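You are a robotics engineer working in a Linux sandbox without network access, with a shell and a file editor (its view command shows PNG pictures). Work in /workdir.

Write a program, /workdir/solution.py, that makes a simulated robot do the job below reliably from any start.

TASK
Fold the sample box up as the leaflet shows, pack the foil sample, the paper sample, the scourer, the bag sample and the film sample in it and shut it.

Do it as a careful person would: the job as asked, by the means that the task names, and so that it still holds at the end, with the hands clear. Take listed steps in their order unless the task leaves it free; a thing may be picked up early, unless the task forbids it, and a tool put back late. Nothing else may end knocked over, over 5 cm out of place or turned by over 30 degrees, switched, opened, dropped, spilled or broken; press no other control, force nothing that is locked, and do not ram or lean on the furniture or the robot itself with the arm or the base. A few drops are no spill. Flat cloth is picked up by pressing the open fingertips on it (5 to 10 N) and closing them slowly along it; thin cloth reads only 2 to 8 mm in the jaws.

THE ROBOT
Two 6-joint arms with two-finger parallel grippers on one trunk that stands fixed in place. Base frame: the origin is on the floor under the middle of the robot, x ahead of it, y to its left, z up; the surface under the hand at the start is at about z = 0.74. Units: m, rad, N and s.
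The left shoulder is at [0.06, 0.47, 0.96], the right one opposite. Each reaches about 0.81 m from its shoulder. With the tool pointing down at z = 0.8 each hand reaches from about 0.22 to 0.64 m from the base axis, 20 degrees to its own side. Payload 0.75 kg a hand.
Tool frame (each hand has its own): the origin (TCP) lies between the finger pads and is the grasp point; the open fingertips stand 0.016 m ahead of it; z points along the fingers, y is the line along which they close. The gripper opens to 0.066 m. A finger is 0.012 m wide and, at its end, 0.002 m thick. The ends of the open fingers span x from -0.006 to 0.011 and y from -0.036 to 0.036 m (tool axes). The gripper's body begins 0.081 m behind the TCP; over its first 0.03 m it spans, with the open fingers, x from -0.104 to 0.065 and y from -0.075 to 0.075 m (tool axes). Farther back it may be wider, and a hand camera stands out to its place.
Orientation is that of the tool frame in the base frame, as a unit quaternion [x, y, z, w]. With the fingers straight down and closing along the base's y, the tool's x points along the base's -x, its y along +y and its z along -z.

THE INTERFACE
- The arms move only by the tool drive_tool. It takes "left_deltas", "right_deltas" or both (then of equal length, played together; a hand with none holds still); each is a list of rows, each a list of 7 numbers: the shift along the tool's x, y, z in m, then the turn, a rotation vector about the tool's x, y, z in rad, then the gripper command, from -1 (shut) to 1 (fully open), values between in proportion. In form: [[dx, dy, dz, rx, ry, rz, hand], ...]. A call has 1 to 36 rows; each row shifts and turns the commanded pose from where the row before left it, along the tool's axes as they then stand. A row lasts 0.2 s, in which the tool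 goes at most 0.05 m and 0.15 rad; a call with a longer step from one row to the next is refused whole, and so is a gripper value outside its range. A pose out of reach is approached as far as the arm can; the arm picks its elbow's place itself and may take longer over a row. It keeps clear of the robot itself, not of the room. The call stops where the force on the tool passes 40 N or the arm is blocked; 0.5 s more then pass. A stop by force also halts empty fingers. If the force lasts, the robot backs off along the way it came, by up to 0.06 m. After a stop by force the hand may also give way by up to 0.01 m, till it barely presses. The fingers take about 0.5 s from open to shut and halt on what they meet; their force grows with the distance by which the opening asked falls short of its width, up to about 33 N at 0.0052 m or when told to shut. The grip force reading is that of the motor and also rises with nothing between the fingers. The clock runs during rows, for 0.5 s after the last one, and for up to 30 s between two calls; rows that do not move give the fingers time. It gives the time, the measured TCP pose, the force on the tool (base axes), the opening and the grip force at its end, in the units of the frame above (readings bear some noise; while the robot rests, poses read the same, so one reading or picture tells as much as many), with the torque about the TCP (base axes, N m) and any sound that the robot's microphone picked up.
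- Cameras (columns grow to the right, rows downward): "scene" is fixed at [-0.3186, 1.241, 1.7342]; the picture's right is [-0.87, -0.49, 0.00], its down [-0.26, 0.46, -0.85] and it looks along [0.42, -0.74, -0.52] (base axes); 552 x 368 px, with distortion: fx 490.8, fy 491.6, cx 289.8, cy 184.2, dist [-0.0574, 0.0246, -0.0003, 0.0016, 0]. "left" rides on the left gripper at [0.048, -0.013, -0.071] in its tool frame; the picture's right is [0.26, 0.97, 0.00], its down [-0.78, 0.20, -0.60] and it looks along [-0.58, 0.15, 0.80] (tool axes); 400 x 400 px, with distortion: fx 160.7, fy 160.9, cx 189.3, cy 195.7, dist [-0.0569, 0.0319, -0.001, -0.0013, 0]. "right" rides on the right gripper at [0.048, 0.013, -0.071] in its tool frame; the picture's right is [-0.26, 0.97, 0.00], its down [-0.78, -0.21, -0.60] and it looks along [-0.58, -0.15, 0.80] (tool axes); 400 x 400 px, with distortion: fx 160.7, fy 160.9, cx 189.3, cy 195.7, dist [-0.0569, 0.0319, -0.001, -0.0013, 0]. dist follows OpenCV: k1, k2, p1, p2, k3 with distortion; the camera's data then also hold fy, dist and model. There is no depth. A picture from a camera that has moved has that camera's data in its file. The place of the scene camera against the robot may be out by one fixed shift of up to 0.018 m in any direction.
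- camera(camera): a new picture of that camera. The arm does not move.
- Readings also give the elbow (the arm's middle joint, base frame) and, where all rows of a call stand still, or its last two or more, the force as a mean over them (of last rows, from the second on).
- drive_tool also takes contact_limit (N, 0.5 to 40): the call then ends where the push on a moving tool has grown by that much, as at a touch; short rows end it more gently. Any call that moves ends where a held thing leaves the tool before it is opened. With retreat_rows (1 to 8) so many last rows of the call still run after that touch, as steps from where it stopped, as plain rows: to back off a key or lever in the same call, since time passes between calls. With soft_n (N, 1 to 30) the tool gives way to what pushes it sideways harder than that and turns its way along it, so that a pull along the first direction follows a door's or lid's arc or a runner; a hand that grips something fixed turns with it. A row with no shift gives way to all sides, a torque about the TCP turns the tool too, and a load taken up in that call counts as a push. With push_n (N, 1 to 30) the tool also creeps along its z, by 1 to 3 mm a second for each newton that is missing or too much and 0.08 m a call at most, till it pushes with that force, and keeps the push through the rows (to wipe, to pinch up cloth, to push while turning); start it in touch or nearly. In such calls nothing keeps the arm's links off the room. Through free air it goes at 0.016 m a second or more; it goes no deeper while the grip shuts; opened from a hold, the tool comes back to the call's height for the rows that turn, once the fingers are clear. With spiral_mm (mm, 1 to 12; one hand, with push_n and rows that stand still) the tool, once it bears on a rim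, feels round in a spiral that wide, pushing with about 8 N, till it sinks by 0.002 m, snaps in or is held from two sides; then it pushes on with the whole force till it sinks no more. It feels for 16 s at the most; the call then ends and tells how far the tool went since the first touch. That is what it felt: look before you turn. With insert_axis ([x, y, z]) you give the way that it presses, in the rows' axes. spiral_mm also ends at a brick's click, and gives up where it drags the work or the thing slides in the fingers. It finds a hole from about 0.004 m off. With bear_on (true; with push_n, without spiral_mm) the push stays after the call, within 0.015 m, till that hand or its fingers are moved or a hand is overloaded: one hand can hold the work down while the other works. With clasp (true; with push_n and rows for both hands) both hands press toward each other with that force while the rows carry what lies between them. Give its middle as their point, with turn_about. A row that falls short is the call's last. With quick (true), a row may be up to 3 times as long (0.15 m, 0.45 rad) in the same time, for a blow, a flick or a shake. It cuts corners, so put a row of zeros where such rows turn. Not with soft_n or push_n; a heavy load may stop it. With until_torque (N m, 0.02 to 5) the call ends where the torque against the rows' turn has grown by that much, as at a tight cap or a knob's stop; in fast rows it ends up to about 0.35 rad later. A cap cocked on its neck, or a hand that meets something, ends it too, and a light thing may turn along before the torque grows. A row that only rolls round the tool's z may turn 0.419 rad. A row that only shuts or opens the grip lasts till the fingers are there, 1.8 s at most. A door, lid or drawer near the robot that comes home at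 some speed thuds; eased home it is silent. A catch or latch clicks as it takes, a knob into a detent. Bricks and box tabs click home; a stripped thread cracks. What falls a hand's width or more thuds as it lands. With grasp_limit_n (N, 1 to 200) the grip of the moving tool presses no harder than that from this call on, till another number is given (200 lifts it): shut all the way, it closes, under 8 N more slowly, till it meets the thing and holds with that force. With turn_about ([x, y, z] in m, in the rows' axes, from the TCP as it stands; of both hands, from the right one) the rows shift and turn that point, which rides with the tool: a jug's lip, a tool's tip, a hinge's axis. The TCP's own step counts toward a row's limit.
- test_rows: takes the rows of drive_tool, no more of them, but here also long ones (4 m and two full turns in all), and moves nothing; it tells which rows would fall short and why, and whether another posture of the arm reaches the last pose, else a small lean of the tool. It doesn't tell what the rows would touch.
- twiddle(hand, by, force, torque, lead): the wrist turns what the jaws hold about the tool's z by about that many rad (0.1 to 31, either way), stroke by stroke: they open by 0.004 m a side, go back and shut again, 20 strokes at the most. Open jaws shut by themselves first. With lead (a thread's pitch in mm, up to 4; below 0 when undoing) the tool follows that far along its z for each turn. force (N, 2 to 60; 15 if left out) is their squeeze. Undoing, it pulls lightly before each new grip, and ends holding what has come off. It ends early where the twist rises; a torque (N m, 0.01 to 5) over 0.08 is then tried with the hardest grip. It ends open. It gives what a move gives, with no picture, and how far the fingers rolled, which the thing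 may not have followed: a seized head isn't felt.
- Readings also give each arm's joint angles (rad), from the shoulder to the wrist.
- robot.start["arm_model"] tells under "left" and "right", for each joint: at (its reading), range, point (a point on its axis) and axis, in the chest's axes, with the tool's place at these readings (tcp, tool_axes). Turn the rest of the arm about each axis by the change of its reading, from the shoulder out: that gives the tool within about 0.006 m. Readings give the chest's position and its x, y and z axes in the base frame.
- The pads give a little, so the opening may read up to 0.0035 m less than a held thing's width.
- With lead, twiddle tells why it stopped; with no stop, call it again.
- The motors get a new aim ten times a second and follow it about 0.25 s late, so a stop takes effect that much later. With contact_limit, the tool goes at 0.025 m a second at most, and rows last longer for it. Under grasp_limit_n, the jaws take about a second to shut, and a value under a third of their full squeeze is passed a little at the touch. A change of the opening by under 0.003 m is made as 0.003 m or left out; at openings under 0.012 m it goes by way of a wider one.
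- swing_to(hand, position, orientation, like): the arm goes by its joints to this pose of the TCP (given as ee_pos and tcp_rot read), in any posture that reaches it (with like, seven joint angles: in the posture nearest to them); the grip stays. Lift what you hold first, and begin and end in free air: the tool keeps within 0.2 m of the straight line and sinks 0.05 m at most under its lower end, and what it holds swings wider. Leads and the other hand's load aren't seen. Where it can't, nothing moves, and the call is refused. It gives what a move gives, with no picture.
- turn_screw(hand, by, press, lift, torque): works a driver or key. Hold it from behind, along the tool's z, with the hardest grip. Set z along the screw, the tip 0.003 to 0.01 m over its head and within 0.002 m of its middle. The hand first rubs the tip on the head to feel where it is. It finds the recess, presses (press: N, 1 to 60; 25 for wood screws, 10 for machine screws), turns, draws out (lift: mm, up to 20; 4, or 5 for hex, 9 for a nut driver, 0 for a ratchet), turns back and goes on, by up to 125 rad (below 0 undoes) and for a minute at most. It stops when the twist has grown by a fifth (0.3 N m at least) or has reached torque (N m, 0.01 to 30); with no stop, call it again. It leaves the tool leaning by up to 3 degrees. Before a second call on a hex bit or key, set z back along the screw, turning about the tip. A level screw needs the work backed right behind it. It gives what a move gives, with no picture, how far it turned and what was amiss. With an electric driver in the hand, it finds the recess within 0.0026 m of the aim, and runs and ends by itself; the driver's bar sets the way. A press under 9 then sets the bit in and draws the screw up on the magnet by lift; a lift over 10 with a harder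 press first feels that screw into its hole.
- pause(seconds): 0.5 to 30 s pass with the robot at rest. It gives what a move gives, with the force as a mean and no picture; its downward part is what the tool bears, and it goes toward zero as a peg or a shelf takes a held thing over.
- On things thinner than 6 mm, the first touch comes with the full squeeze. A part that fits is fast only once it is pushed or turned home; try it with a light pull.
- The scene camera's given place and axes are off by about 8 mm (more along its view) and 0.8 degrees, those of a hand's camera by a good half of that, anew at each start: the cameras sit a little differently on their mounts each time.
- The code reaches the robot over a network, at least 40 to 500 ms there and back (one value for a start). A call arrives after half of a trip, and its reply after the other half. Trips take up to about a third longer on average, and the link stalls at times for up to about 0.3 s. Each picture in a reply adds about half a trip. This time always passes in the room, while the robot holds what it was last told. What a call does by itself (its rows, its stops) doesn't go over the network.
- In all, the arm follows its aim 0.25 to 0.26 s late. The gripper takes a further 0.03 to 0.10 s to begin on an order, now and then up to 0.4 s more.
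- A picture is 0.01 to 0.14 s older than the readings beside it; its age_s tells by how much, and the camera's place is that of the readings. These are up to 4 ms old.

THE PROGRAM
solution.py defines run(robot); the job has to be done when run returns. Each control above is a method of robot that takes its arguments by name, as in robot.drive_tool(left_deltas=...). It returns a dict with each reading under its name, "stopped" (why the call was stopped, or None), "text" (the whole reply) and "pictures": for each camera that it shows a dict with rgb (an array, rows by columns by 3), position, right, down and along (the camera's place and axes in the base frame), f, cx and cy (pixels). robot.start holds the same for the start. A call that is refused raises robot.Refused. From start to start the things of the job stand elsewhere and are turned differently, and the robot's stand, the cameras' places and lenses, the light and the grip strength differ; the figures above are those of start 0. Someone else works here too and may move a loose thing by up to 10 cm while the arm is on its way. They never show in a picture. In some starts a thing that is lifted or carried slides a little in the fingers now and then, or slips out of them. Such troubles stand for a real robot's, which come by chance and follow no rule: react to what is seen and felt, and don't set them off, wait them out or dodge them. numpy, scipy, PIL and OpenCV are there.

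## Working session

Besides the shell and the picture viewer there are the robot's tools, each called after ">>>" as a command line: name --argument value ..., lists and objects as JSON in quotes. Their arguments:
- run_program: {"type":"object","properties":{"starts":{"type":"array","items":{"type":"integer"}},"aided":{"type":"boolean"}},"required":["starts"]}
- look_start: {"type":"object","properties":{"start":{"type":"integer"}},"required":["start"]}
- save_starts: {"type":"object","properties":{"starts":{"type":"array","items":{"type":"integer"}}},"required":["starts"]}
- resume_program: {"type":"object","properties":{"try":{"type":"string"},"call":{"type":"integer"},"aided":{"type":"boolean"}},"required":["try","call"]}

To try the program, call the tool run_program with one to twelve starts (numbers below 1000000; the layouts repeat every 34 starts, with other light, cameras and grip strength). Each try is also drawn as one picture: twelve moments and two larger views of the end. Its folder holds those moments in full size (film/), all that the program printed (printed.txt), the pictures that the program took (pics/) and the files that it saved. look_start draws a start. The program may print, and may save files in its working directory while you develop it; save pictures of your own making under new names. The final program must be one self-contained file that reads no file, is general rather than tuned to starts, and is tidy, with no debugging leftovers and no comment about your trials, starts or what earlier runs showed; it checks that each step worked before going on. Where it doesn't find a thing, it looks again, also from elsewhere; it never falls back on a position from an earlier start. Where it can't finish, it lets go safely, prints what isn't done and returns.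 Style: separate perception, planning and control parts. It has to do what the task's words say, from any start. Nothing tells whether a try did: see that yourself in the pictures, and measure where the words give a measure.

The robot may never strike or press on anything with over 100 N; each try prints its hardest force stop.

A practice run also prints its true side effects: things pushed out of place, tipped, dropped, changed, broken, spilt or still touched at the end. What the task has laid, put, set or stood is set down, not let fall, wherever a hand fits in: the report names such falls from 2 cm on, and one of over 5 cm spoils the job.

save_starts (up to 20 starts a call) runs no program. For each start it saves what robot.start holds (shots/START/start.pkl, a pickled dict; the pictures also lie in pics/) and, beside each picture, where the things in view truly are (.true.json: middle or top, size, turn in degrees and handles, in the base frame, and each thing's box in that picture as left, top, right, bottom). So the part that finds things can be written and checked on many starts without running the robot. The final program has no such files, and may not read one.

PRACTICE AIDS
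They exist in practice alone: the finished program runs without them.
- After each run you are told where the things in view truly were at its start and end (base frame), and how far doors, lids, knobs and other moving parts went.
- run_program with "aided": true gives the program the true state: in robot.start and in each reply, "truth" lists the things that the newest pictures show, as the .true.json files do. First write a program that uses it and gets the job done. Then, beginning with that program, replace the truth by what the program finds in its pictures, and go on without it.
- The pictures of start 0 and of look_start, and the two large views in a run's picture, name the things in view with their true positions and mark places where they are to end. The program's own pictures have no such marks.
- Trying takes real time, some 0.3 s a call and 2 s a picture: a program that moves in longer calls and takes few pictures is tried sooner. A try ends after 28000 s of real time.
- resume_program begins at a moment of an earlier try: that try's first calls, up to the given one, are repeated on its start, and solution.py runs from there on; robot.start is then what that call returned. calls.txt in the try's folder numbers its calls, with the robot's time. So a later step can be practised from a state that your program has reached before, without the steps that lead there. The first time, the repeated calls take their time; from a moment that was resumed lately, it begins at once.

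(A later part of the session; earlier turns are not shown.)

```bash
cd /workdir && wc -l src/*.py && cat src/a_geometry.py src/b_models.py
```

```text
  120 src/a_geometry.py
  213 src/b_models.py
  276 src/c_perception.py
  192 src/d_planning.py
  204 src/e_control.py
  362 src/e_moves.py
   34 src/e_moves2.py
  421 src/f_job.py
   81 src/z_dev.py
 1903 total
"""Folds the sample box, packs the five samples into it and shuts it.

Lengths are in millimetres, forces in newtons and angles in degrees, except joint angles (radians).
Poses are 4 x 4 matrices in the base frame. The box frame stands on the table under the middle of the
box's floor, with y toward the front wall, x away from the robot and z up.

Parts: geometry, models (arm, box, samples), perception, planning, control, and the job itself.
"""
import itertools
import re
from collections import namedtuple
from functools import lru_cache

import cv2
import numpy as np
from scipy.ndimage import map_coordinates
from scipy.spatial.transform import Rotation


class Trouble(Exception):
    """A step did not work out."""


# ======================================================================================================
# Geometry
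# ======================================================================================================

TABLE = 740.0
UP = np.array([0.0, 0.0, 1.0])
DOWN = np.diag([-1.0, 1.0, -1.0])


def sin(degrees):
    return np.sin(np.radians(degrees))


def cos(degrees):
    return np.cos(np.radians(degrees))


def polar(degrees):
    return np.array([cos(degrees), sin(degrees)])


def bearing(vector):
    return np.degrees(np.arctan2(vector[1], vector[0]))


def wrap(degrees, period=360):
    return (degrees + period / 2) % period - period / 2


def turned(vector):
    """Rotation matrix of a rotation vector (radians)."""
    return cv2.Rodrigues(np.asarray(vector, float))[0]


def turn_of(rotation):
    """Rotation vector (radians) of a rotation matrix."""
    return Rotation.from_matrix(rotation).as_rotvec()


def rot(axis, degrees):
    return turned(np.radians(degrees) * np.eye(3)["xyz".index(axis)])


def frame(rotation=None, origin=(0, 0, 0)):
    pose = np.eye(4)
    pose[:3, 3] = origin
    if rotation is not None:
        pose[:3, :3] = rotation
    return pose


def shift(x=0.0, y=0.0, z=0.0):
    return frame(None, (x, y, z))


def on_table(x, y, yaw, height=0.0):
    return frame(rot("z", yaw), (x, y, TABLE + height))


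def inverse(pose):
    return frame(pose[:3, :3].T, -pose[:3, :3].T @ pose[:3, 3])


def apply(pose, points):
    return np.asarray(points) @ pose[:3, :3].T + pose[:3, 3]


def between(first, last, part):
    turn = turn_of(first[:3, :3].T @ last[:3, :3])
    return frame(first[:3, :3] @ turned(part * turn), (1 - part) * first[:3, 3] + part * last[:3, 3])


def distance(first, last):
    return np.linalg.norm((last - first)[:3, 3])


def step_count(first, last, step, turn):
    """Steps of at most `step` mm and `turn` radians that lead from one pose to another."""
    angle = np.linalg.norm(turn_of(first[:3, :3].T @ last[:3, :3]))
    return int(max(1, np.ceil(distance(first, last) / step), np.ceil(angle / turn)))


def robust_fit(residuals, guess, prior, spread, scale, rounds=2):
    """Gauss-Newton fit with outliers damped beyond `scale` and a normal prior on the values.

    Returns the values and their standard deviations.
    """
    values, spread = np.array(guess, float), np.asarray(spread, float)
    for _ in range(rounds):
        errors = residuals(values)
        slopes = np.stack([(residuals(values + nudge) - errors) * 1e3 for nudge in np.diag(spread) * 1e-3], 1)
        weights = 1 / (scale ** 2 + errors ** 2) / 4
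        normal = slopes.T @ (slopes * weights[:, None]) + np.eye(len(values))
        values -= spread * np.linalg.solve(normal, slopes.T @ (weights * errors) + (values - prior) / spread)
    return values, spread * np.sqrt(np.diag(np.linalg.inv(normal)))


# ======================================================================================================
# Models
# ======================================================================================================

HANDS = ("left", "right")


class Linkage:
    """Kinematics of one arm, with the errors by which the true arm differs from its readings.

    `errors` holds six joint offsets, the turn and shift of the camera on its mount, and the turn and
    shift of the shoulder.
    """
    UPPER, FORE, HAND = np.array([59.55, 0.0, 300.0]), 300.0, 199.8
    LIMITS = np.array([[-3.054, -1.815, 0.035, -3.054, -1.833, -3.054], [3.054, 1.222, 3.106, 3.054, 2.199, 3.054]])
    ERROR_SPREAD = np.repeat([0.07, 0.01, 5.0, 0.02, 8.0], [6, 3, 3, 3, 3])
    STIFFNESS = np.array([200, 245, 245, 60, 85, 15.0])

    def __init__(self, hand):
        self.sign = -1 if hand == "left" else 1
        self.shoulder = np.array([60.0, -470.0 * self.sign, 960.0])
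        self.errors = np.zeros(18)
        self.mount = np.eye(4)

    def chain(self, q):
        """Tool pose as read at these joint angles, and a point on and the direction of each joint's axis."""
        s = self.sign
        swivel = turned([0, 0, s * q[0]])
        elbow = self.shoulder + swivel @ turned([0, q[1], 0]) @ self.UPPER
        forearm = swivel @ turned([0, q[1] + q[2], 0])
        wrist = elbow + self.FORE * forearm[:, 2]
        rolled = forearm @ turned([0, 0, s * q[3]])
        tool = rolled @ turned([0, q[4], 0]) @ turned([0, 0, s * q[5]])
        points = np.array([self.shoulder, self.shoulder, elbow, wrist, wrist, wrist])
        axes = np.array([s * UP, swivel[:, 1], swivel[:, 1], s * forearm[:, 2], rolled[:, 1], s * tool[:, 2]])
        return frame(tool, wrist + self.HAND * tool[:, 2]), points, axes

    def read_pose(self, q):
        return self.chain(q)[0]

    def jacobian(self, q):
        tool, points, axes = self.chain(q)
        return np.cross(axes, tool[:3, 3] - points).T

    def stand(self, errors):
        return frame(turned(errors[12:15]), self.shoulder + errors[15:]) @ shift(*-self.shoulder)

    def true_pose(self, q, errors=None):
        errors = self.errors if errors is None else errors
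        return self.stand(errors) @ self.read_pose(q + errors[:6])

    def camera_pose(self, q, errors=None):
        errors = self.errors if errors is None else errors
        return self.true_pose(q, errors) @ self.mount @ frame(turned(errors[6:9]), errors[9:12])

    def stretch(self, pose):
        """Distance of the wrist from the shoulder."""
        return np.linalg.norm(pose[:3, 3] - self.HAND * pose[:3, 2] - self.shoulder - self.errors[15:])

    def joints_for(self, pose, near=None):
        """Joint readings at which the tool truly has this pose, or None where there are none."""
        s, pose = self.sign, inverse(self.stand(self.errors)) @ pose
        wrist = pose[:3, 3] - self.HAND * pose[:3, 2] - self.shoulder
        upper, kink = np.linalg.norm(self.UPPER), np.arctan2(self.UPPER[0], self.UPPER[2])
        cosine = (wrist @ wrist - upper ** 2 - self.FORE ** 2) / (2 * upper * self.FORE)
        if abs(cosine) > 0.99:
            return None
        bend, swivel = np.arccos(cosine), np.arctan2(wrist[1], wrist[0])
        pitch = np.arctan2(np.hypot(*wrist[:2]), wrist[2]) - np.arctan2(self.FORE * np.sin(bend), upper + self.FORE * cosine)
        m = (turned([0, 0, swivel]) @ turned([0, pitch + bend, 0])).T @ pose[:3, :3]
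        postures = [np.array([s * swivel, pitch - kink, bend + kink, s * np.arctan2(k * m[1, 2], k * m[0, 2]),
                              k * np.arccos(np.clip(m[2, 2], -1, 1)), s * np.arctan2(k * m[2, 1], -k * m[2, 0])])
                    - self.errors[:6] for k in (1, -1)]
        q = postures[0] if near is None else min(postures, key=lambda q: np.abs(q - near).max())
        return q if self.room(q) > 0.01 else None

    def room(self, q):
        """Least distance of a joint from its limit."""
        return min((q - self.LIMITS[0]).min(), (self.LIMITS[1] - q).min())

    def lead(self, q, sense, force):
        """Angles by which the aim has to lead the soft joints to overcome weight and friction and to push."""
        tool, points, axes = self.chain(q)
        masses = [((points[1] + points[2]) / 2, 0.8, 2), ((points[2] + points[3]) / 2, 0.9, 3),
                  (points[3] + 70 * tool[:3, 2], 0.8, 6)]
        weight = np.zeros(6)
        for centre, mass, carriers in masses:
            weight[:carriers] += (np.cross(centre - points, -9.8e-3 * mass * UP) * axes).sum(1)[:carriers]
        push = self.jacobian(q).T @ force / 1000
        sag = np.array([0, -5.5 - 2.4 * weight[1], -4.7, -20 * weight[3], -1.2 - 12 * weight[4], 0])
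        friction = np.array([2.8, 7.5 + 1.6 * abs(weight[1] - push[1]), 7.5, 2.8, 4.4, 2.8])
        return (sag + sense * friction * (0.6 if force.any() else 1)) / 1000 + push / self.STIFFNESS


class Shape:
    """A solid made of convex pieces, given by points along their edges and the edges' directions."""

    def __init__(self, pieces, spacing):
        rows = []
        for number, (part, outline, low, high) in enumerate(pieces):
            rims = [np.c_[outline, np.full(len(outline), z)] for z in (low, high)]
            edges = [*zip(*rims)] + [edge for rim in rims for edge in zip(rim, np.roll(rim, -1, 0))]
            for first, last in edges:
                length = np.linalg.norm(last - first)
                count = int(np.ceil(length / spacing))
                rows += [np.r_[first + (last - first) * k / count, (last - first) / length, number, part, k > 0]
                         for k in range(count)]
        rows = np.array(rows)
        self.points, self.directions = rows[:, :3], rows[:, 3:6]
        self.pieces = [np.flatnonzero(rows[:, 6] == number) for number in range(len(pieces))]
        self.parts, self.plain = rows[:, 7].astype(int), rows[:, 8] > 0

    def placed(self, frames, chosen=slice(None), along=0.0):
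        """The edge points, moved `along` their edges, with each part in its frame."""
        frames = frames[self.parts[chosen]]
        points = self.points[chosen] + along * self.directions[chosen]
        return np.einsum("nij,nj->ni", frames[:, :3, :3], points) + frames[:, :3, 3]


def rectangle(x0, x1, y0, y1):
    return np.array([(x0, y0), (x1, y0), (x1, y1), (x0, y1)], float)


Panel = namedtuple("Panel", "parent outward hinge outline")
CARD = 3.0
ENDS = {"far": 1, "near": -1}


def blank_panels():
    """The flat blank: each panel's parent, the direction it points in, its hinge's distance and its outline."""
    panels = {
        "floor": Panel(None, 0, 0, rectangle(-109, 109, -89, 89)),
        "front wall": Panel("floor", 90, 89, rectangle(-107, 107, 89, 144.3)),
        "wall top": Panel("front wall", 90, 144.3, rectangle(-106.8, 106.8, 144.3, 151)),
        "inner wall": Panel("wall top", 90, 151, np.array([(-106.5, 151), (106.5, 151), (104, 203.8), (-104, 203.8)])),
        "back wall": Panel("floor", -90, 89, rectangle(-107, 107, -144, -89)),
        "lid": Panel("back wall", -90, 144, rectangle(-104.4, 104.4, -312, -144)),
        "flap": Panel("lid", -90, 312, np.array([(-101, -312), (101, -312), (88, -361), (-88, -361)])),
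    }
    ear = np.array([(109, 85.6), (164.4, 85.6), (162, 127), (152.7, 146.3), (109, 146)])
    wing = np.array([(104.4, -149.7), (120.2, -156), (132.7, -168.6), (144.5, -187.1), (152, -203.1),
                     (152, -288.4), (104.4, -308)])
    for end, sign in ENDS.items():
        panels[f"{end} side"] = Panel("floor", 90 - 90 * sign, 109, rectangle(109 * sign, 164.4 * sign, -85.6, 85.6))
        panels[f"{end} front ear"] = Panel(f"{end} side", 90, 85.6, ear * [sign, 1])
        panels[f"{end} back ear"] = Panel(f"{end} side", -90, 85.6, ear * [sign, -1])
        panels[f"{end} wing"] = Panel("lid", 90 - 90 * sign, 104.4, wing * [sign, 1])
    return panels


PANELS = blank_panels()
TABS = [np.array([(43, 203.8), (75, 203.8), (72, 206.9), (46, 206.9)]) * [sign, 1] for sign in (1, -1)]


def panel_width(name):
    """How far a panel extends from its hinge."""
    panel = PANELS[name]
    return (panel.outline @ polar(panel.outward)).max() - panel.hinge


class Box:
    """The box's place on the table and the angle of each of its creases."""
    shape = Shape([(k, panel.outline, 0, CARD) for k, panel in enumerate(PANELS.values())]
                  + [(list(PANELS).index("inner wall"), tab, 0, CARD) for tab in TABS], 6)

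    def __init__(self, place, angles=None):
        self.place = np.array(place, float)
        self.angles = {**dict.fromkeys(PANELS, 0.0), **(angles or {})}

    @property
    def pose(self):
        return on_table(*self.place)

    def changed(self, place=None, angles=None):
        return Box(self.place if place is None else place, {**self.angles, **(angles or {})})

    def frames(self):
        """For each panel, the transform from the flat blank to the base frame."""
        frames = {None: self.pose}
        for name, panel in PANELS.items():
            out = np.r_[polar(panel.outward), 0]
            pivot = panel.hinge * out + CARD / 2 * UP
            fold = turned(np.radians(self.angles[name]) * np.array([out[1], -out[0], 0]))
            frames[name] = frames[panel.parent] @ frame(fold, pivot - fold @ pivot)
        return np.array([frames[name] for name in PANELS])


class Kind:
    """One of the things to pack: its size, its hand, its telling colour and its place in the box."""

    def __init__(self, name, size, rolled, hand, hues, share, slot):
        self.name, self.hand, self.hues, self.share, self.slot = name, hand, hues, share, slot
        self.length, self.width, self.height = self.size = np.array(size, float)
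        section = rectangle(-0.5, 0.5, -0.5, 0.5) if not rolled else polar(np.arange(0, 360, 30)).T / 2
        self.shape = Shape([(0, section * self.size[1:], -self.length / 2, self.length / 2)], 4)
        self.shape.points, self.shape.directions = np.roll(self.shape.points, 1, 1), np.roll(self.shape.directions, 1, 1)

    def pose(self, place, base=0.0):
        """Pose of its middle, x along its length, when it lies at a place `base` above the table."""
        return on_table(*place, base + self.height / 2)


# hues: bounds (low, high, low, high) of log(R/G) and log(B/G) against the table's; share: how much of the
# thing has that colour; slot: x and y in the box frame, and the height of what it lies on there.
KINDS = [
    Kind("foil sample", (140, 34, 22), False, "left", [(0.40, 1.6, -0.9, 0.3), (0.2, 0.4, 0.02, 0.3)], 0.5, (62, -6, CARD)),
    Kind("paper sample", (140, 34, 22), False, "left", [(-1.2, 0.02, -3.0, -0.25)], 0.4, (19, -6, CARD)),
    Kind("scourer", (70, 42, 22), False, "right", [(-1.6, 0.05, 0.36, 2.0)], 0.4, (41, -20, CARD + 22)),
    Kind("bag sample", (135, 26, 26), True, "right", [(-0.9, -0.10, 0.05, 0.34)], 0.2, (-25, -6, CARD)),
    Kind("film sample", (135, 26, 26), True, "right", [(0.10, 0.42, -2.5, -0.30)], 0.08, (-64, -6, CARD)),
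]
```

```bash
cd /workdir && cat src/e_control.py src/e_moves.py
```

```text
# ======================================================================================================
# Control
# ======================================================================================================

class Slipped(Trouble):
    """The thing that was carried has left the fingers."""


class Link:
    """The connection to the robot, with its newest readings."""

    def __init__(self, robot):
        self.robot, self.readings = robot, dict(robot.start)

    def call(self, control, **arguments):
        try:
            reply = getattr(self.robot, control)(**arguments)
        except self.robot.Refused as refusal:
            raise Trouble(f"{control} was refused: {refusal}")
        self.readings.update(reply)
        return reply

    def heard(self, sound):
        return any(line.startswith("heard") and sound in line for line in self.readings["text"].split("\n"))


class Arm(Linkage):
    """Moves one arm to true poses, making up for its errors, its softness and its friction."""

    def __init__(self, hand, link):
        super().__init__(hand)
        self.hand, self.link = hand, link
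        self.mount = inverse(self.reported) @ camera_of(link.readings["pictures"][hand])
        self.command = self.reported        # the pose that the robot has been told
        self.opening = OPEN                 # the gap that it has been told
        self.sense = np.zeros(6)            # which way each joint last went
        self.carrying = False
        self.barriers = [LEAFLET]           # what it has to keep off on its way
        self.restart()

    def restart(self):
        """Takes the arm's present pose as its goal, with no push."""
        self.goal, self.aimed = self.pose, self.joints
        self.push, self.trim = np.zeros(3), np.zeros(6)

    def reading(self, name):
        return np.array(self.link.readings[f"{self.hand}_{name}"], float)

    @property
    def joints(self):
        return np.delete(self.reading("joint angles"), 2)

    @property
    def reported(self):
        return frame(Rotation.from_quat(self.reading("tcp_rot")).as_matrix(), self.reading("ee_pos") * 1000)

    @property
    def pose(self):
        return self.true_pose(self.joints)

    @property
    def gap(self):
        return float(self.reading("finger_gap")) * 1000

    def fingertip(self, base, side=0):
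        """Where the tip of one finger (side 1 or -1 of the tool's y) is, in the frame `base`."""
        return apply(inverse(base) @ self.pose, [TIP_MIDDLE, side * (self.gap + 1) / 2, TIP])

    def photograph(self, table_hue=None):
        """A view from the hand's camera, and the joint readings at which it was taken."""
        picture = self.link.call("camera", camera=self.hand)["pictures"][self.hand]
        q = Linkage(self.hand).joints_for(camera_of(picture) @ inverse(self.mount), self.joints)
        q = self.joints if q is None else q
        return View(picture, self.camera_pose(q), table_hue), q

    def solve(self, pose, near):
        q = self.joints_for(pose, near)
        if q is None:
            raise Trouble(f"the {self.hand} hand cannot reach {np.round(pose[:3, 3])}")
        return q

    def way_to(self, pose):
        """The poses that the tool passes when the joints go evenly to a pose."""
        first, last = self.aimed, self.solve(pose, None)
        count = int(np.ceil(np.abs(last - first).max() / 0.12)) + 1
        return [self.true_pose(first + (last - first) * part) for part in np.linspace(0, 1, count + 1)[1:-1]]

    def swing(self, pose):
        """Goes through free air to a pose by the joints."""
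        if any(distance(stop, kept_clear(self, stop)) > 0 for stop in self.way_to(pose)):
            self.glide(pose)
            return
        q = self.solve(pose, None)
        command, sense = self.read_pose(q), np.sign(q - self.joints)
        reply = self.link.call("swing_to", hand=self.hand, position=(command[:3, 3] / 1000).tolist(),
                               orientation=Rotation.from_matrix(command[:3, :3]).as_quat().tolist(),
                               like=np.insert(q, 2, 0).tolist())
        if reply["stopped"]:
            self.command = self.reported
            raise Trouble(reply["stopped"])
        self.restart()
        self.command, self.goal, self.aimed, self.sense = command, pose, q, sense

    def commands_for(self, poses, anew=False):
        """The poses to tell the robot for these true ones; with `anew`, first the one for the present goal."""
        commands = []
        for pose in poses:
            q = self.solve(pose, self.aimed)
            self.sense = np.clip(self.sense + (q - self.aimed) / 0.0015, -1, 1)
            for joints in [self.aimed, q] if anew and not commands else [q]:
                commands.append(self.read_pose(joints + self.lead(joints, self.sense, self.push) + self.trim))
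            self.goal, self.aimed = pose, q
        return commands

    def move(self, *poses, gap=None, **options):
        """Goes along straight lines through poses."""
        self.opening = self.opening if gap is None else gap
        move_together({self: poses}, **options)

    def follow(self, stations, press=None, wait=0, **options):
        """Goes through (pose, gap) stations, one row each; `press` sets the downward push from now on."""
        if press is not None:
            self.push = -press * UP
        rows = list(zip(self.commands_for([pose for pose, _ in stations]), [gap for _, gap in stations]))
        drive({self: rows + rows[-1:] * wait}, **options)

    def stay(self, gap=None, **options):
        """Keeps the goal while the gap or the push changes."""
        self.follow([(self.goal, self.opening if gap is None else gap)], **options)

    def correct(self, gain=0.8):
        """Lets the next moves make up for how far the joints now lag their aim."""
        self.trim = self.trim + gain * (self.aimed - self.joints)
        self.aimed = self.joints

    def relax(self):
        self.trim = np.zeros(6)

    def descend(self, *poses):
        """Comes down through poses, correcting the lag at each but the last."""
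        for k, pose in enumerate(poses):
            if k:
                self.correct()
            self.move(pose, step=6 if k else 25)

    def rise(self, height):
        """Stops pushing and lifts the hand."""
        if self.push.any():
            self.stay(press=0)
        self.move(above(self, self.goal, height))

    def glide(self, pose):
        """Goes by the joints to a pose without sinking on the way, slowly enough for a carried thing."""
        floor = min(self.goal[2, 3], pose[2, 3])
        way = [kept_clear(self, above(self, stop, max(0.0, floor - stop[2, 3]))) for stop in self.way_to(pose)]
        self.move(*way, pose, step=40, turn=0.14)


def move_together(routes, step=28, turn=0.1, **options):
    """Takes one or both arms along straight lines through equally many poses."""
    paths = {arm: [arm.goal] for arm in routes}
    for poses in zip(*routes.values()):
        count = max(step_count(paths[arm][-1], pose, step, turn) for arm, pose in zip(routes, poses))
        for arm, pose in zip(routes, poses):
            paths[arm] += [between(paths[arm][-1], pose, (k + 1) / count) for k in range(count)]
    drive({arm: [(command, arm.opening) for command in arm.commands_for(path[1:], anew=True)]
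           for arm, path in paths.items()}, **options)


def rows_between(first, last, count, gap):
    """Rows of drive_tool that lead from one commanded pose to another."""
    turn, move = turn_of(first[:3, :3].T @ last[:3, :3]) / count, (last - first)[:3, 3] / count / 1000
    grip = np.clip(2 * gap / OPEN - 1, -1, 1)
    return [np.r_[move @ first[:3, :3] @ turned(k * turn), turn, grip].tolist() for k in range(count)]


def drive(plans, **options):
    """Sends each arm's (command, gap) stations to the robot, in as few calls as they fit."""
    arms, stations = list(plans), list(zip(*plans.values()))
    while stations:
        rows, ends, commands = {arm: [] for arm in arms}, [0], [arm.command for arm in arms]
        for station in stations:
            count = max(step_count(command, pose, 48, 0.145) for command, (pose, _) in zip(commands, station))
            if ends[-1] and ends[-1] + count > 36:
                break
            for arm, command, (pose, gap) in zip(arms, commands, station):
                rows[arm] += rows_between(command, pose, count, gap)
            commands, sent = [pose for pose, _ in station], station
            ends.append(ends[-1] + count)
        reply = arms[0].link.call("drive_tool", **{f"{arm.hand}_deltas": rows[arm] for arm in arms}, **options)
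        problem = reply["stopped"] or next((line for line in reply["text"].split("\n") if "out of reach" in line), None)
        for arm, (command, gap) in zip(arms, sent):
            arm.command, arm.opening = arm.reported if problem else command, gap
        done = len(ends) - 1
        if problem and "held thing" not in problem:
            raise Trouble(problem)
        if problem and any(arm.carrying for arm in arms):
            raise Slipped(problem)
        if problem:
            row = re.search(r"row (\d+)", problem)
            done = int(np.searchsorted(ends, int(row.group(1)))) - 1 if row else done
        stations = stations[done:]


# ------------------------------------------------------------------------------------------------------
# Moves on the box
# ------------------------------------------------------------------------------------------------------

Hold = namedtuple("Hold", "spot azimuth lean spin force gap")


def hold_down(arm, box, hold):
    """Presses the fingertips on the card so that the box stays put while the other hand works."""
    rotation = aim(hold.azimuth, hold.lean, hold.spin)
    high, low = (fingertip_at(box.pose, (*hold.spot, z), rotation, lowest_edge(rotation)) for z in (110, CARD))
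    arm.swing(high)
    arm.move(low, gap=hold.gap, step=25)
    arm.stay(press=hold.force)


def drag(box, place, spots, press=16):
    """Slides the box to a place with each arm's open fingertips pressed on its spot."""
    def at(part, spot, z=CARD):
        return fingertip_at(on_table(*(box.place + (place - box.place) * part)), (*spot, z), DOWN)

    for arm, spot in spots.items():
        arm.swing(at(0, spot, 90))
        arm.opening = OPEN
    move_together({arm: [at(0, spot)] for arm, spot in spots.items()})
    for arm in spots:
        arm.push = -press * UP
    move_together({arm: [arm.goal] for arm in spots})
    for arm, spot in spots.items():
        way = (at(1, spot) - at(0, spot))[:3, 3]
        arm.push += 0.35 * press * way / (np.linalg.norm(way) + 5)
    routes = {arm: [shift(*(arm.pose - arm.goal)[:2, 3]) @ at(part, spot) for part in (0.25, 0.5, 0.75, 1)]
              for arm, spot in spots.items()}
    move_together(routes, step=12, turn=0.04)
    for _ in range(2):
        lags = {arm: (route[-1] - arm.pose)[:2, 3] for arm, route in routes.items()}
        if max(np.linalg.norm(lag) for lag in lags.values()) > 4:
            move_together({arm: [shift(*np.clip(lag, -10, 10)) @ arm.goal] for arm, lag in lags.items()}, step=8)
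    for arm in spots:
        arm.restart()
    move_together({arm: [arm.goal, shift(z=2) @ arm.goal, shift(z=90) @ arm.goal] for arm in spots})


def lift(arm, box, name, along, flip, top, inset=None, squeeze=8):
    """Breaks the crease of a flat panel: one finger presses beside the crease, the other levers up the edge."""
    panel, width = PANELS[name], panel_width(name)
    inset = OPEN - 2 - width if inset is None else inset
    span = inset + width
    wide, tight, level = span + 2, span - 14, -2.8

    def at(z, tilt, gap=span):
        return straddle(box.pose, panel.outward, (panel.hinge - inset, along, z), tilt, gap, flip, -1)

    arm.swing(at(100, level, wide))
    arm.opening = wide
    arm.descend(*(at(z, level, wide) for z in (20, 9, CARD)))
    arm.stay(press=22)
    arm.follow([(at(CARD, level), tight)], wait=4, grasp_limit_n=0.65 * squeeze)
    for _ in range(2):
        if arm.reading("grasp_force") < 2.5:
            arm.stay(wait=2)
    for tilts in ([-1, 1, 3, 5, 7.5, 10, 12.5, 15], range(18, 31, 3), range(33, top + 1, 3)):
        arm.follow([(at(CARD + 2 * sin(max(tilt, 0)), tilt), tight) for tilt in tilts], grasp_limit_n=squeeze)
        if arm.gap < tight + 2:
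            break
    arm.follow([(at(z, tilts[-1]), gap) for z, gap in ((6, tight), (10, tight), (14, OPEN), (20, OPEN), (30, OPEN))], press=0)
    arm.move(at(90, 0))


class Scoop:
    """Poses for turning a panel over with the outer finger of the open hand, and the first part of that move."""

    def __init__(self, arm, box, name, along, flip, lean=0):
        self.arm, self.box, self.name, self.along, self.flip, self.lean = arm, box, name, along, flip, lean
        self.panel, self.width = PANELS[name], panel_width(name)

    def at(self, out, up, tilt=-5):
        point = (self.panel.hinge + out, self.along, up)
        return straddle(self.box.pose, self.panel.outward, point, tilt, OPEN, self.flip, 1, self.lean)

    def around(self, angle, radius):
        return self.at(radius * cos(angle), radius * sin(angle) + CARD / 2)

    def angle(self):
        """The panel's angle, from where the finger is."""
        out, _, up = self.arm.fingertip(self.box.pose @ frame(rot("z", self.panel.outward)), self.flip)
        arm = np.array([out - self.panel.hinge, up - CARD / 2])
        return bearing(arm) + np.degrees(2.5 / np.linalg.norm(arm))

    def get_behind(self, height):
        self.arm.swing(self.at(self.width + 8, 90))
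        self.arm.opening = OPEN
        self.arm.descend(self.at(self.width + 8, max(25, height + 15)), self.at(self.width + 8, height))

    def start(self):
        """Slides the finger under the raised edge and takes the panel up to 60 degrees."""
        now, width = self.box.angles[self.name], self.width
        low = np.clip(width * sin(now) - 13, 2, 0.54 * width)
        self.get_behind(low)
        self.arm.move(*(self.at(width * cos(angle) - 5, np.clip(width * sin(angle) - 13, low, 0.54 * width))
                        for angle in (now, 25, 35, 45, 60) if angle >= now), step=8)
        self.arm.correct(0.6)


def overfold(arm, box, name, along, flip, top, lean=0):
    """Turns a lifted panel far over, so that it springs back to about upright."""
    scoop = Scoop(arm, box, name, along, flip, lean)
    size = scoop.width / 55.4
    scoop.start()
    arm.move(*(scoop.at(out * size, up * size) for out, up in ((0, 32), (-20, 37), (-33, 30))), step=15)
    for _ in range(4):
        if scoop.angle() < top - 2.5:
            arm.correct()
            arm.move(scoop.around(top - 3, 44 * size), step=10)
    arm.relax()
    arm.move(scoop.at(-22 * size, 42 * size), scoop.at(8, 44 * size), scoop.at(14, 95), step=25)


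def crease_flap(arm, box, name, top):
    """Turns the lifted flap only just past upright: it has to keep its spring to hold the lid shut."""
    scoop = Scoop(arm, box, name, 0, -1)
    scoop.start()
    arm.move(scoop.at(2, 32), scoop.around(top - 4, 36), step=12)
    for _ in range(2):
        if scoop.angle() < top - 4:
            arm.correct()
            arm.move(arm.goal, step=10)
    arm.relax()
    arm.move(scoop.at(10, 40), scoop.at(34, 44), scoop.at(38, 95), step=25)


def ear_direction(name, angle):
    """The direction in which an ear of an upright side points."""
    return np.array([-ENDS[name.split()[0]] * sin(angle), np.sign(PANELS[name].outward) * cos(angle), 0])


def ear_root(name):
    return np.array([ENDS[name.split()[0]] * 109, np.sign(PANELS[name].outward) * 85.6, 0])


def twist_ear(arm, box, name, top=162):
    """Pinches an ear from above and turns it far inward, so that it springs back to square."""
    now, depth = box.angles[name], 39
    outward = depth * cos(box.angles[PANELS[name].parent]) * np.sign(ear_root(name)) * [1, 0, 0]

    def at(angle, z, flip, offset=0):
        along = ear_direction(name, max(angle, -5))
        x, fingers = flip * (cos(12) * along + sin(12) * UP), sin(12) * along - cos(12) * UP
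        point = ear_root(name) + offset + 42 * ear_direction(name, angle) + z * UP
        return fingertip_at(box.pose, point, np.array([x, np.cross(fingers, x), fingers]).T)

    def room(flip):
        postures = [arm.joints_for(at(angle, depth, flip)) for angle in np.linspace(now, top, 20)]
        if any(q is None for q in postures):
            return -1
        return Linkage.LIMITS[1, 5] - np.abs(np.unwrap([q[5] for q in postures])).max()

    def turn(first, last):
        angles = np.linspace(first, last, int(abs(last - first) / 7.5) + 2)[1:]
        arm.move(*(at(angle, depth, flip) for angle in angles), turn=0.14)

    flip = max((1, -1), key=room)
    arm.swing(above(arm, at(now, 62, flip, outward), 38))
    arm.opening = 40
    arm.descend(at(now, 62, flip, outward), at(now, depth, flip, outward))
    arm.stay(gap=0, wait=3, grasp_limit_n=30)
    for first, last in ((now, 120), (120, top)):
        turn(first, last)
        arm.correct(0.5)
    turn(top, 90)
    arm.relax()
    arm.stay(gap=30, wait=2)
    arm.move(at(90, 100, flip))


def push_ear(arm, box, name, top=160):
    """Pushes a back ear that stands a little proud further in with the shut fingers."""
    rotation = aim(90 - 48 * ENDS[name.split()[0]], 36)

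    def at(angle, z=38):
        point = ear_root(name) + 42 * ear_direction(name, angle) + 5 * ear_direction(name, angle - 90) + z * UP
        return fingertip_at(box.pose, point, rotation)

    arm.swing(at(55, 100))
    arm.move(at(55, 55), gap=0)
    arm.correct()
    arm.move(*map(at, (55, 80, 100, 120, 140, top - 5)), step=15)
    for _ in range(2):
        arm.correct()
        arm.move(at(top), step=10)
    arm.relax()
    arm.move(*map(at, (140, 110, 80, 62)), at(62, 100))


def front_slope(box):
    """The inner wall's angle to the table."""
    return sum(box.angles[name] for name in ("front wall", "wall top", "inner wall"))


def turn_inner_wall(arm, box):
    """Turns the lifted inner wall over to beyond upright."""
    scoop, now = Scoop(arm, box, "inner wall", 0, 1), front_slope(box)
    width, at = scoop.width, scoop.at
    low = max(width * sin(now) - 11, 2)
    scoop.get_behind(low)
    arm.move(at(width * cos(now) - 8, low),
             *(at(width * cos(angle) - 10, max(low, width * sin(angle) - 9)) for angle in range(25, 66, 10) if angle > now),
             at(-2, 38, 5), at(-14, 35, 14), at(-24, 28, 14), step=8)
    arm.relax()
    arm.move(at(-10, 40, 5), at(20, 40), at(28, 95), step=25)


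def hoist_front_wall(arm, box, top=58):
    """Pinches the standing inner wall and pulls it up and over, which breaks the front wall's crease."""
    now, slope = box.angles["front wall"], front_slope(box)

    def at(wall, inner, out=32):
        y, z = np.array([89, CARD / 2]) + 62 * polar(wall) + out * polar(inner)
        return straddle(box.pose, 90, (y, 0, z), inner - 90, -1, 1, -1)

    arm.swing(shift(z=20) @ at(now, slope, 76))
    arm.move(at(now, slope, 76), at(now, slope, 38), gap=44)
    arm.correct()
    arm.follow([(at(now, slope), 0)], wait=5, grasp_limit_n=12)
    arm.move(*(at(wall, slope + 0.8 * (wall - now)) for wall in np.linspace(now, top, 6)[1:]), step=15)
    arm.follow([(at(top / 2, slope + top / 2 - now), gap) for gap in (0, OPEN)], wait=2)
    arm.move(at(0.4 * top, slope + 0.4 * top - now, 76))


def roll_front_wall(arm, box, along=-55):
    """Stands the front wall up with one finger behind it, and shuts the jaws to roll the inner wall down inside."""
    now = box.angles["front wall"]

    def at(y, z, tilt=-12, gap=OPEN):
        return straddle(box.pose, 90, (y, along, z), tilt, gap, 1, 1)

    def behind(angle, press):
        y, z = np.array([89, CARD / 2]) + 63 * polar(angle) + CARD / 2 * polar(angle - 90)
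        return y - 11 * min(0.21, cos(angle) / sin(angle)) - press, max(z - 11, 2)

    def jaws(angle, height, crease=(89, 63.5), squeeze=0, out=0):
        span = np.array([90.5, height]) - (crease - 45 * polar(angle) + CARD / 2 * polar(angle + 90))
        gap = np.linalg.norm(span)
        return at(91.5 + out, height, min(bearing(span), 3), gap), max(gap - squeeze, 0)

    y, z = behind(now, -12)
    arm.swing(at(y + 18, 105))
    arm.move(at(y + 18, 95), at(y + 14, z + 30), at(y, z), gap=OPEN)
    arm.correct()
    arm.move(*(at(*behind(angle, press), tilt) for angle, press, tilt in
               ((now, 3, -12), (35, 5, -12), (48, 6, -16), (60, 7, -26), (72, 7, -38)) if angle >= now), step=8)
    for _ in range(3):
        arm.correct()
        arm.move(at(96, 53, -50), step=6)
        if arm.fingertip(box.pose, 1)[1] < 99:
            break
    arm.follow([jaws(angle, z, out=5) for angle, z in ((-38, 53), (-28, 51), (-18, 48), (-8, 43))], press=4, grasp_limit_n=60)
    arm.correct()
    arm.follow([jaws(0, 37, out=5), jaws(10, 30, out=4), jaws(20, 23, out=3), jaws(28, 17, (88, 63), out=3)])
    arm.correct(0.6)
    arm.follow([jaws(35, 13, (87.5, 63), 0, 2), jaws(42, 13, (87, 62.5), 2, 2), jaws(50, 13, (86.5, 62), 3, 1)], wait=1)
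    arm.follow([jaws(57, 13, (86, 61.5), 4), jaws(65, 13, (85, 60.5), 5), jaws(72, 13, (84, 59.5), 6),
                jaws(80, 13, (83, 58), 8), jaws(90, 13, (82.3, 57), 10)], wait=4)


def latch_front_wall(pincher, presser, box):
    """With the rolled wall pinched by one hand, presses its top with the other. Tells whether the tabs clicked."""
    rotation = aim(86, 80)

    def at(z):
        return fingertip_at(box.pose, (-69, 94, z), rotation, TIP_EDGES[1])

    presser.swing(shift(-20, -50, 30) @ at(100))
    presser.opening = 0
    presser.descend(at(85), at(70), at(64))
    pincher.stay(gap=9, press=6, wait=3, grasp_limit_n=200)
    clicked = pincher.link.heard("click")
    for force in (8, 14, 20, 25, 30):
        if not clicked:
            presser.follow([(at(60), 0)], press=force, wait=2)
            clicked = presser.link.heard("click")
    for _ in range(3):
        if not clicked:
            pincher.follow([(shift(z=-2) @ pincher.goal, 9)], press=10, wait=2)
            clicked = pincher.link.heard("click")
    pincher.stay(gap=20, press=0, wait=3)
    presser.follow([(shift(z=20) @ presser.goal, 0)], press=0, wait=2)
    presser.move(shift(0, -50, 80) @ presser.goal)
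    pincher.rise(100)
    return clicked


def lid_point(angle, out, up=0.0):
    """y and z of a point on the lid, `out` from its crease, with the back wall raised first and then the lid turned."""
    return np.array([-89, CARD / 2]) + 55 * polar(180 - min(angle, 90)) + out * polar(180 - angle) + up * polar(90 - angle)


def hoist_back_wall(arm, box, top=62):
    """Pinches the near wing and pulls the lid up by it, which breaks the back wall's crease."""
    now = box.angles["back wall"]

    def at(angle, up=28):
        return box.pose @ frame(aim(90, 15 + 11 * angle / top - angle, 180), (-104.4, *lid_point(angle, 52, up)))

    arm.swing(at(now, 110))
    arm.opening = 36
    arm.descend(at(now, 72), at(now, 50), at(now, 31))
    arm.correct()
    arm.follow([(at(now), 0)], wait=7, grasp_limit_n=12)
    for angles in np.split(np.linspace(now, top, 7)[1:], 2):
        arm.move(*map(at, angles), step=25)
        arm.correct(0.6)
    arm.relax()
    arm.move(at(0.68 * top), at(0.35 * top))
    arm.stay(gap=36, wait=2)
    arm.move(at(0.35 * top, 110))


def shut_lid(tucker, raiser, box):
    """One hand raises the lid from behind and lowers it; the other steadies the box, then tucks the flap in."""
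    def lid(angle):
        y, z = lid_point(angle, np.interp(angle, [10, 40, 95], [138, 115, 60]), -CARD)
        gap = np.interp(angle, [40, 85], [0, OPEN])
        tilt = min(56, np.degrees(np.arccos(np.clip((y + 91.5) / 67, -1, 1)))) if angle > 90 else 56
        return straddle(box.pose, 90, (y, 0, z), tilt, gap, 1, 1), gap

    def finger(y, z):
        return fingertip_at(box.pose, (0, y, z), aim(-85, 72))

    def flap(angle, out):
        return finger(*lid_point(155, 168) + out * polar(25 - angle) + 4 * polar(115 - angle))

    tucker.swing(finger(100, 110))
    tucker.opening = 0
    tucker.descend(finger(78, 85), finger(78, 72), finger(78, 63))
    tucker.follow([(finger(78, 62), 0)], press=12)

    first = box.angles["back wall"] - 8
    under = lid(first)[0]
    raiser.swing(shift(0, -90, 100) @ under)
    raiser.move(shift(0, -70, 20) @ under, under, gap=0)
    raiser.follow([lid(angle) for angle in np.linspace(first, 90, 17)[1:]])
    raiser.follow([lid(angle) for angle in range(95, 141, 5)])
    raiser.correct()
    raiser.follow([lid(angle) for angle in np.linspace(140, 155, 5)[1:]])

    tucker.follow([(finger(78, 64), 0)], press=0)
    tucker.move(finger(100, 72), finger(132, 84), finger(128, 125), flap(25, 36))
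    tucker.correct()
    tucker.move(*(flap(angle, 31) for angle in (50, 65, 80, 92, 105)), step=10)
    tucker.correct(0.7)
    move_together({tucker: [finger(73, 90), finger(74, 80), finger(76, 71)],
                   raiser: [lid(angle)[0] for angle in (161, 166, 171)]}, step=6)
    tucker.move(finger(110, 78))

    raiser.follow([lid(angle) for angle in (173, 176, 179)])
    raiser.follow([lid(180)], press=8, wait=2)
    raiser.follow([lid(178)], press=0)
    raiser.move(shift(0, -20, 70) @ lid(180)[0])
    tucker.rise(60)
```

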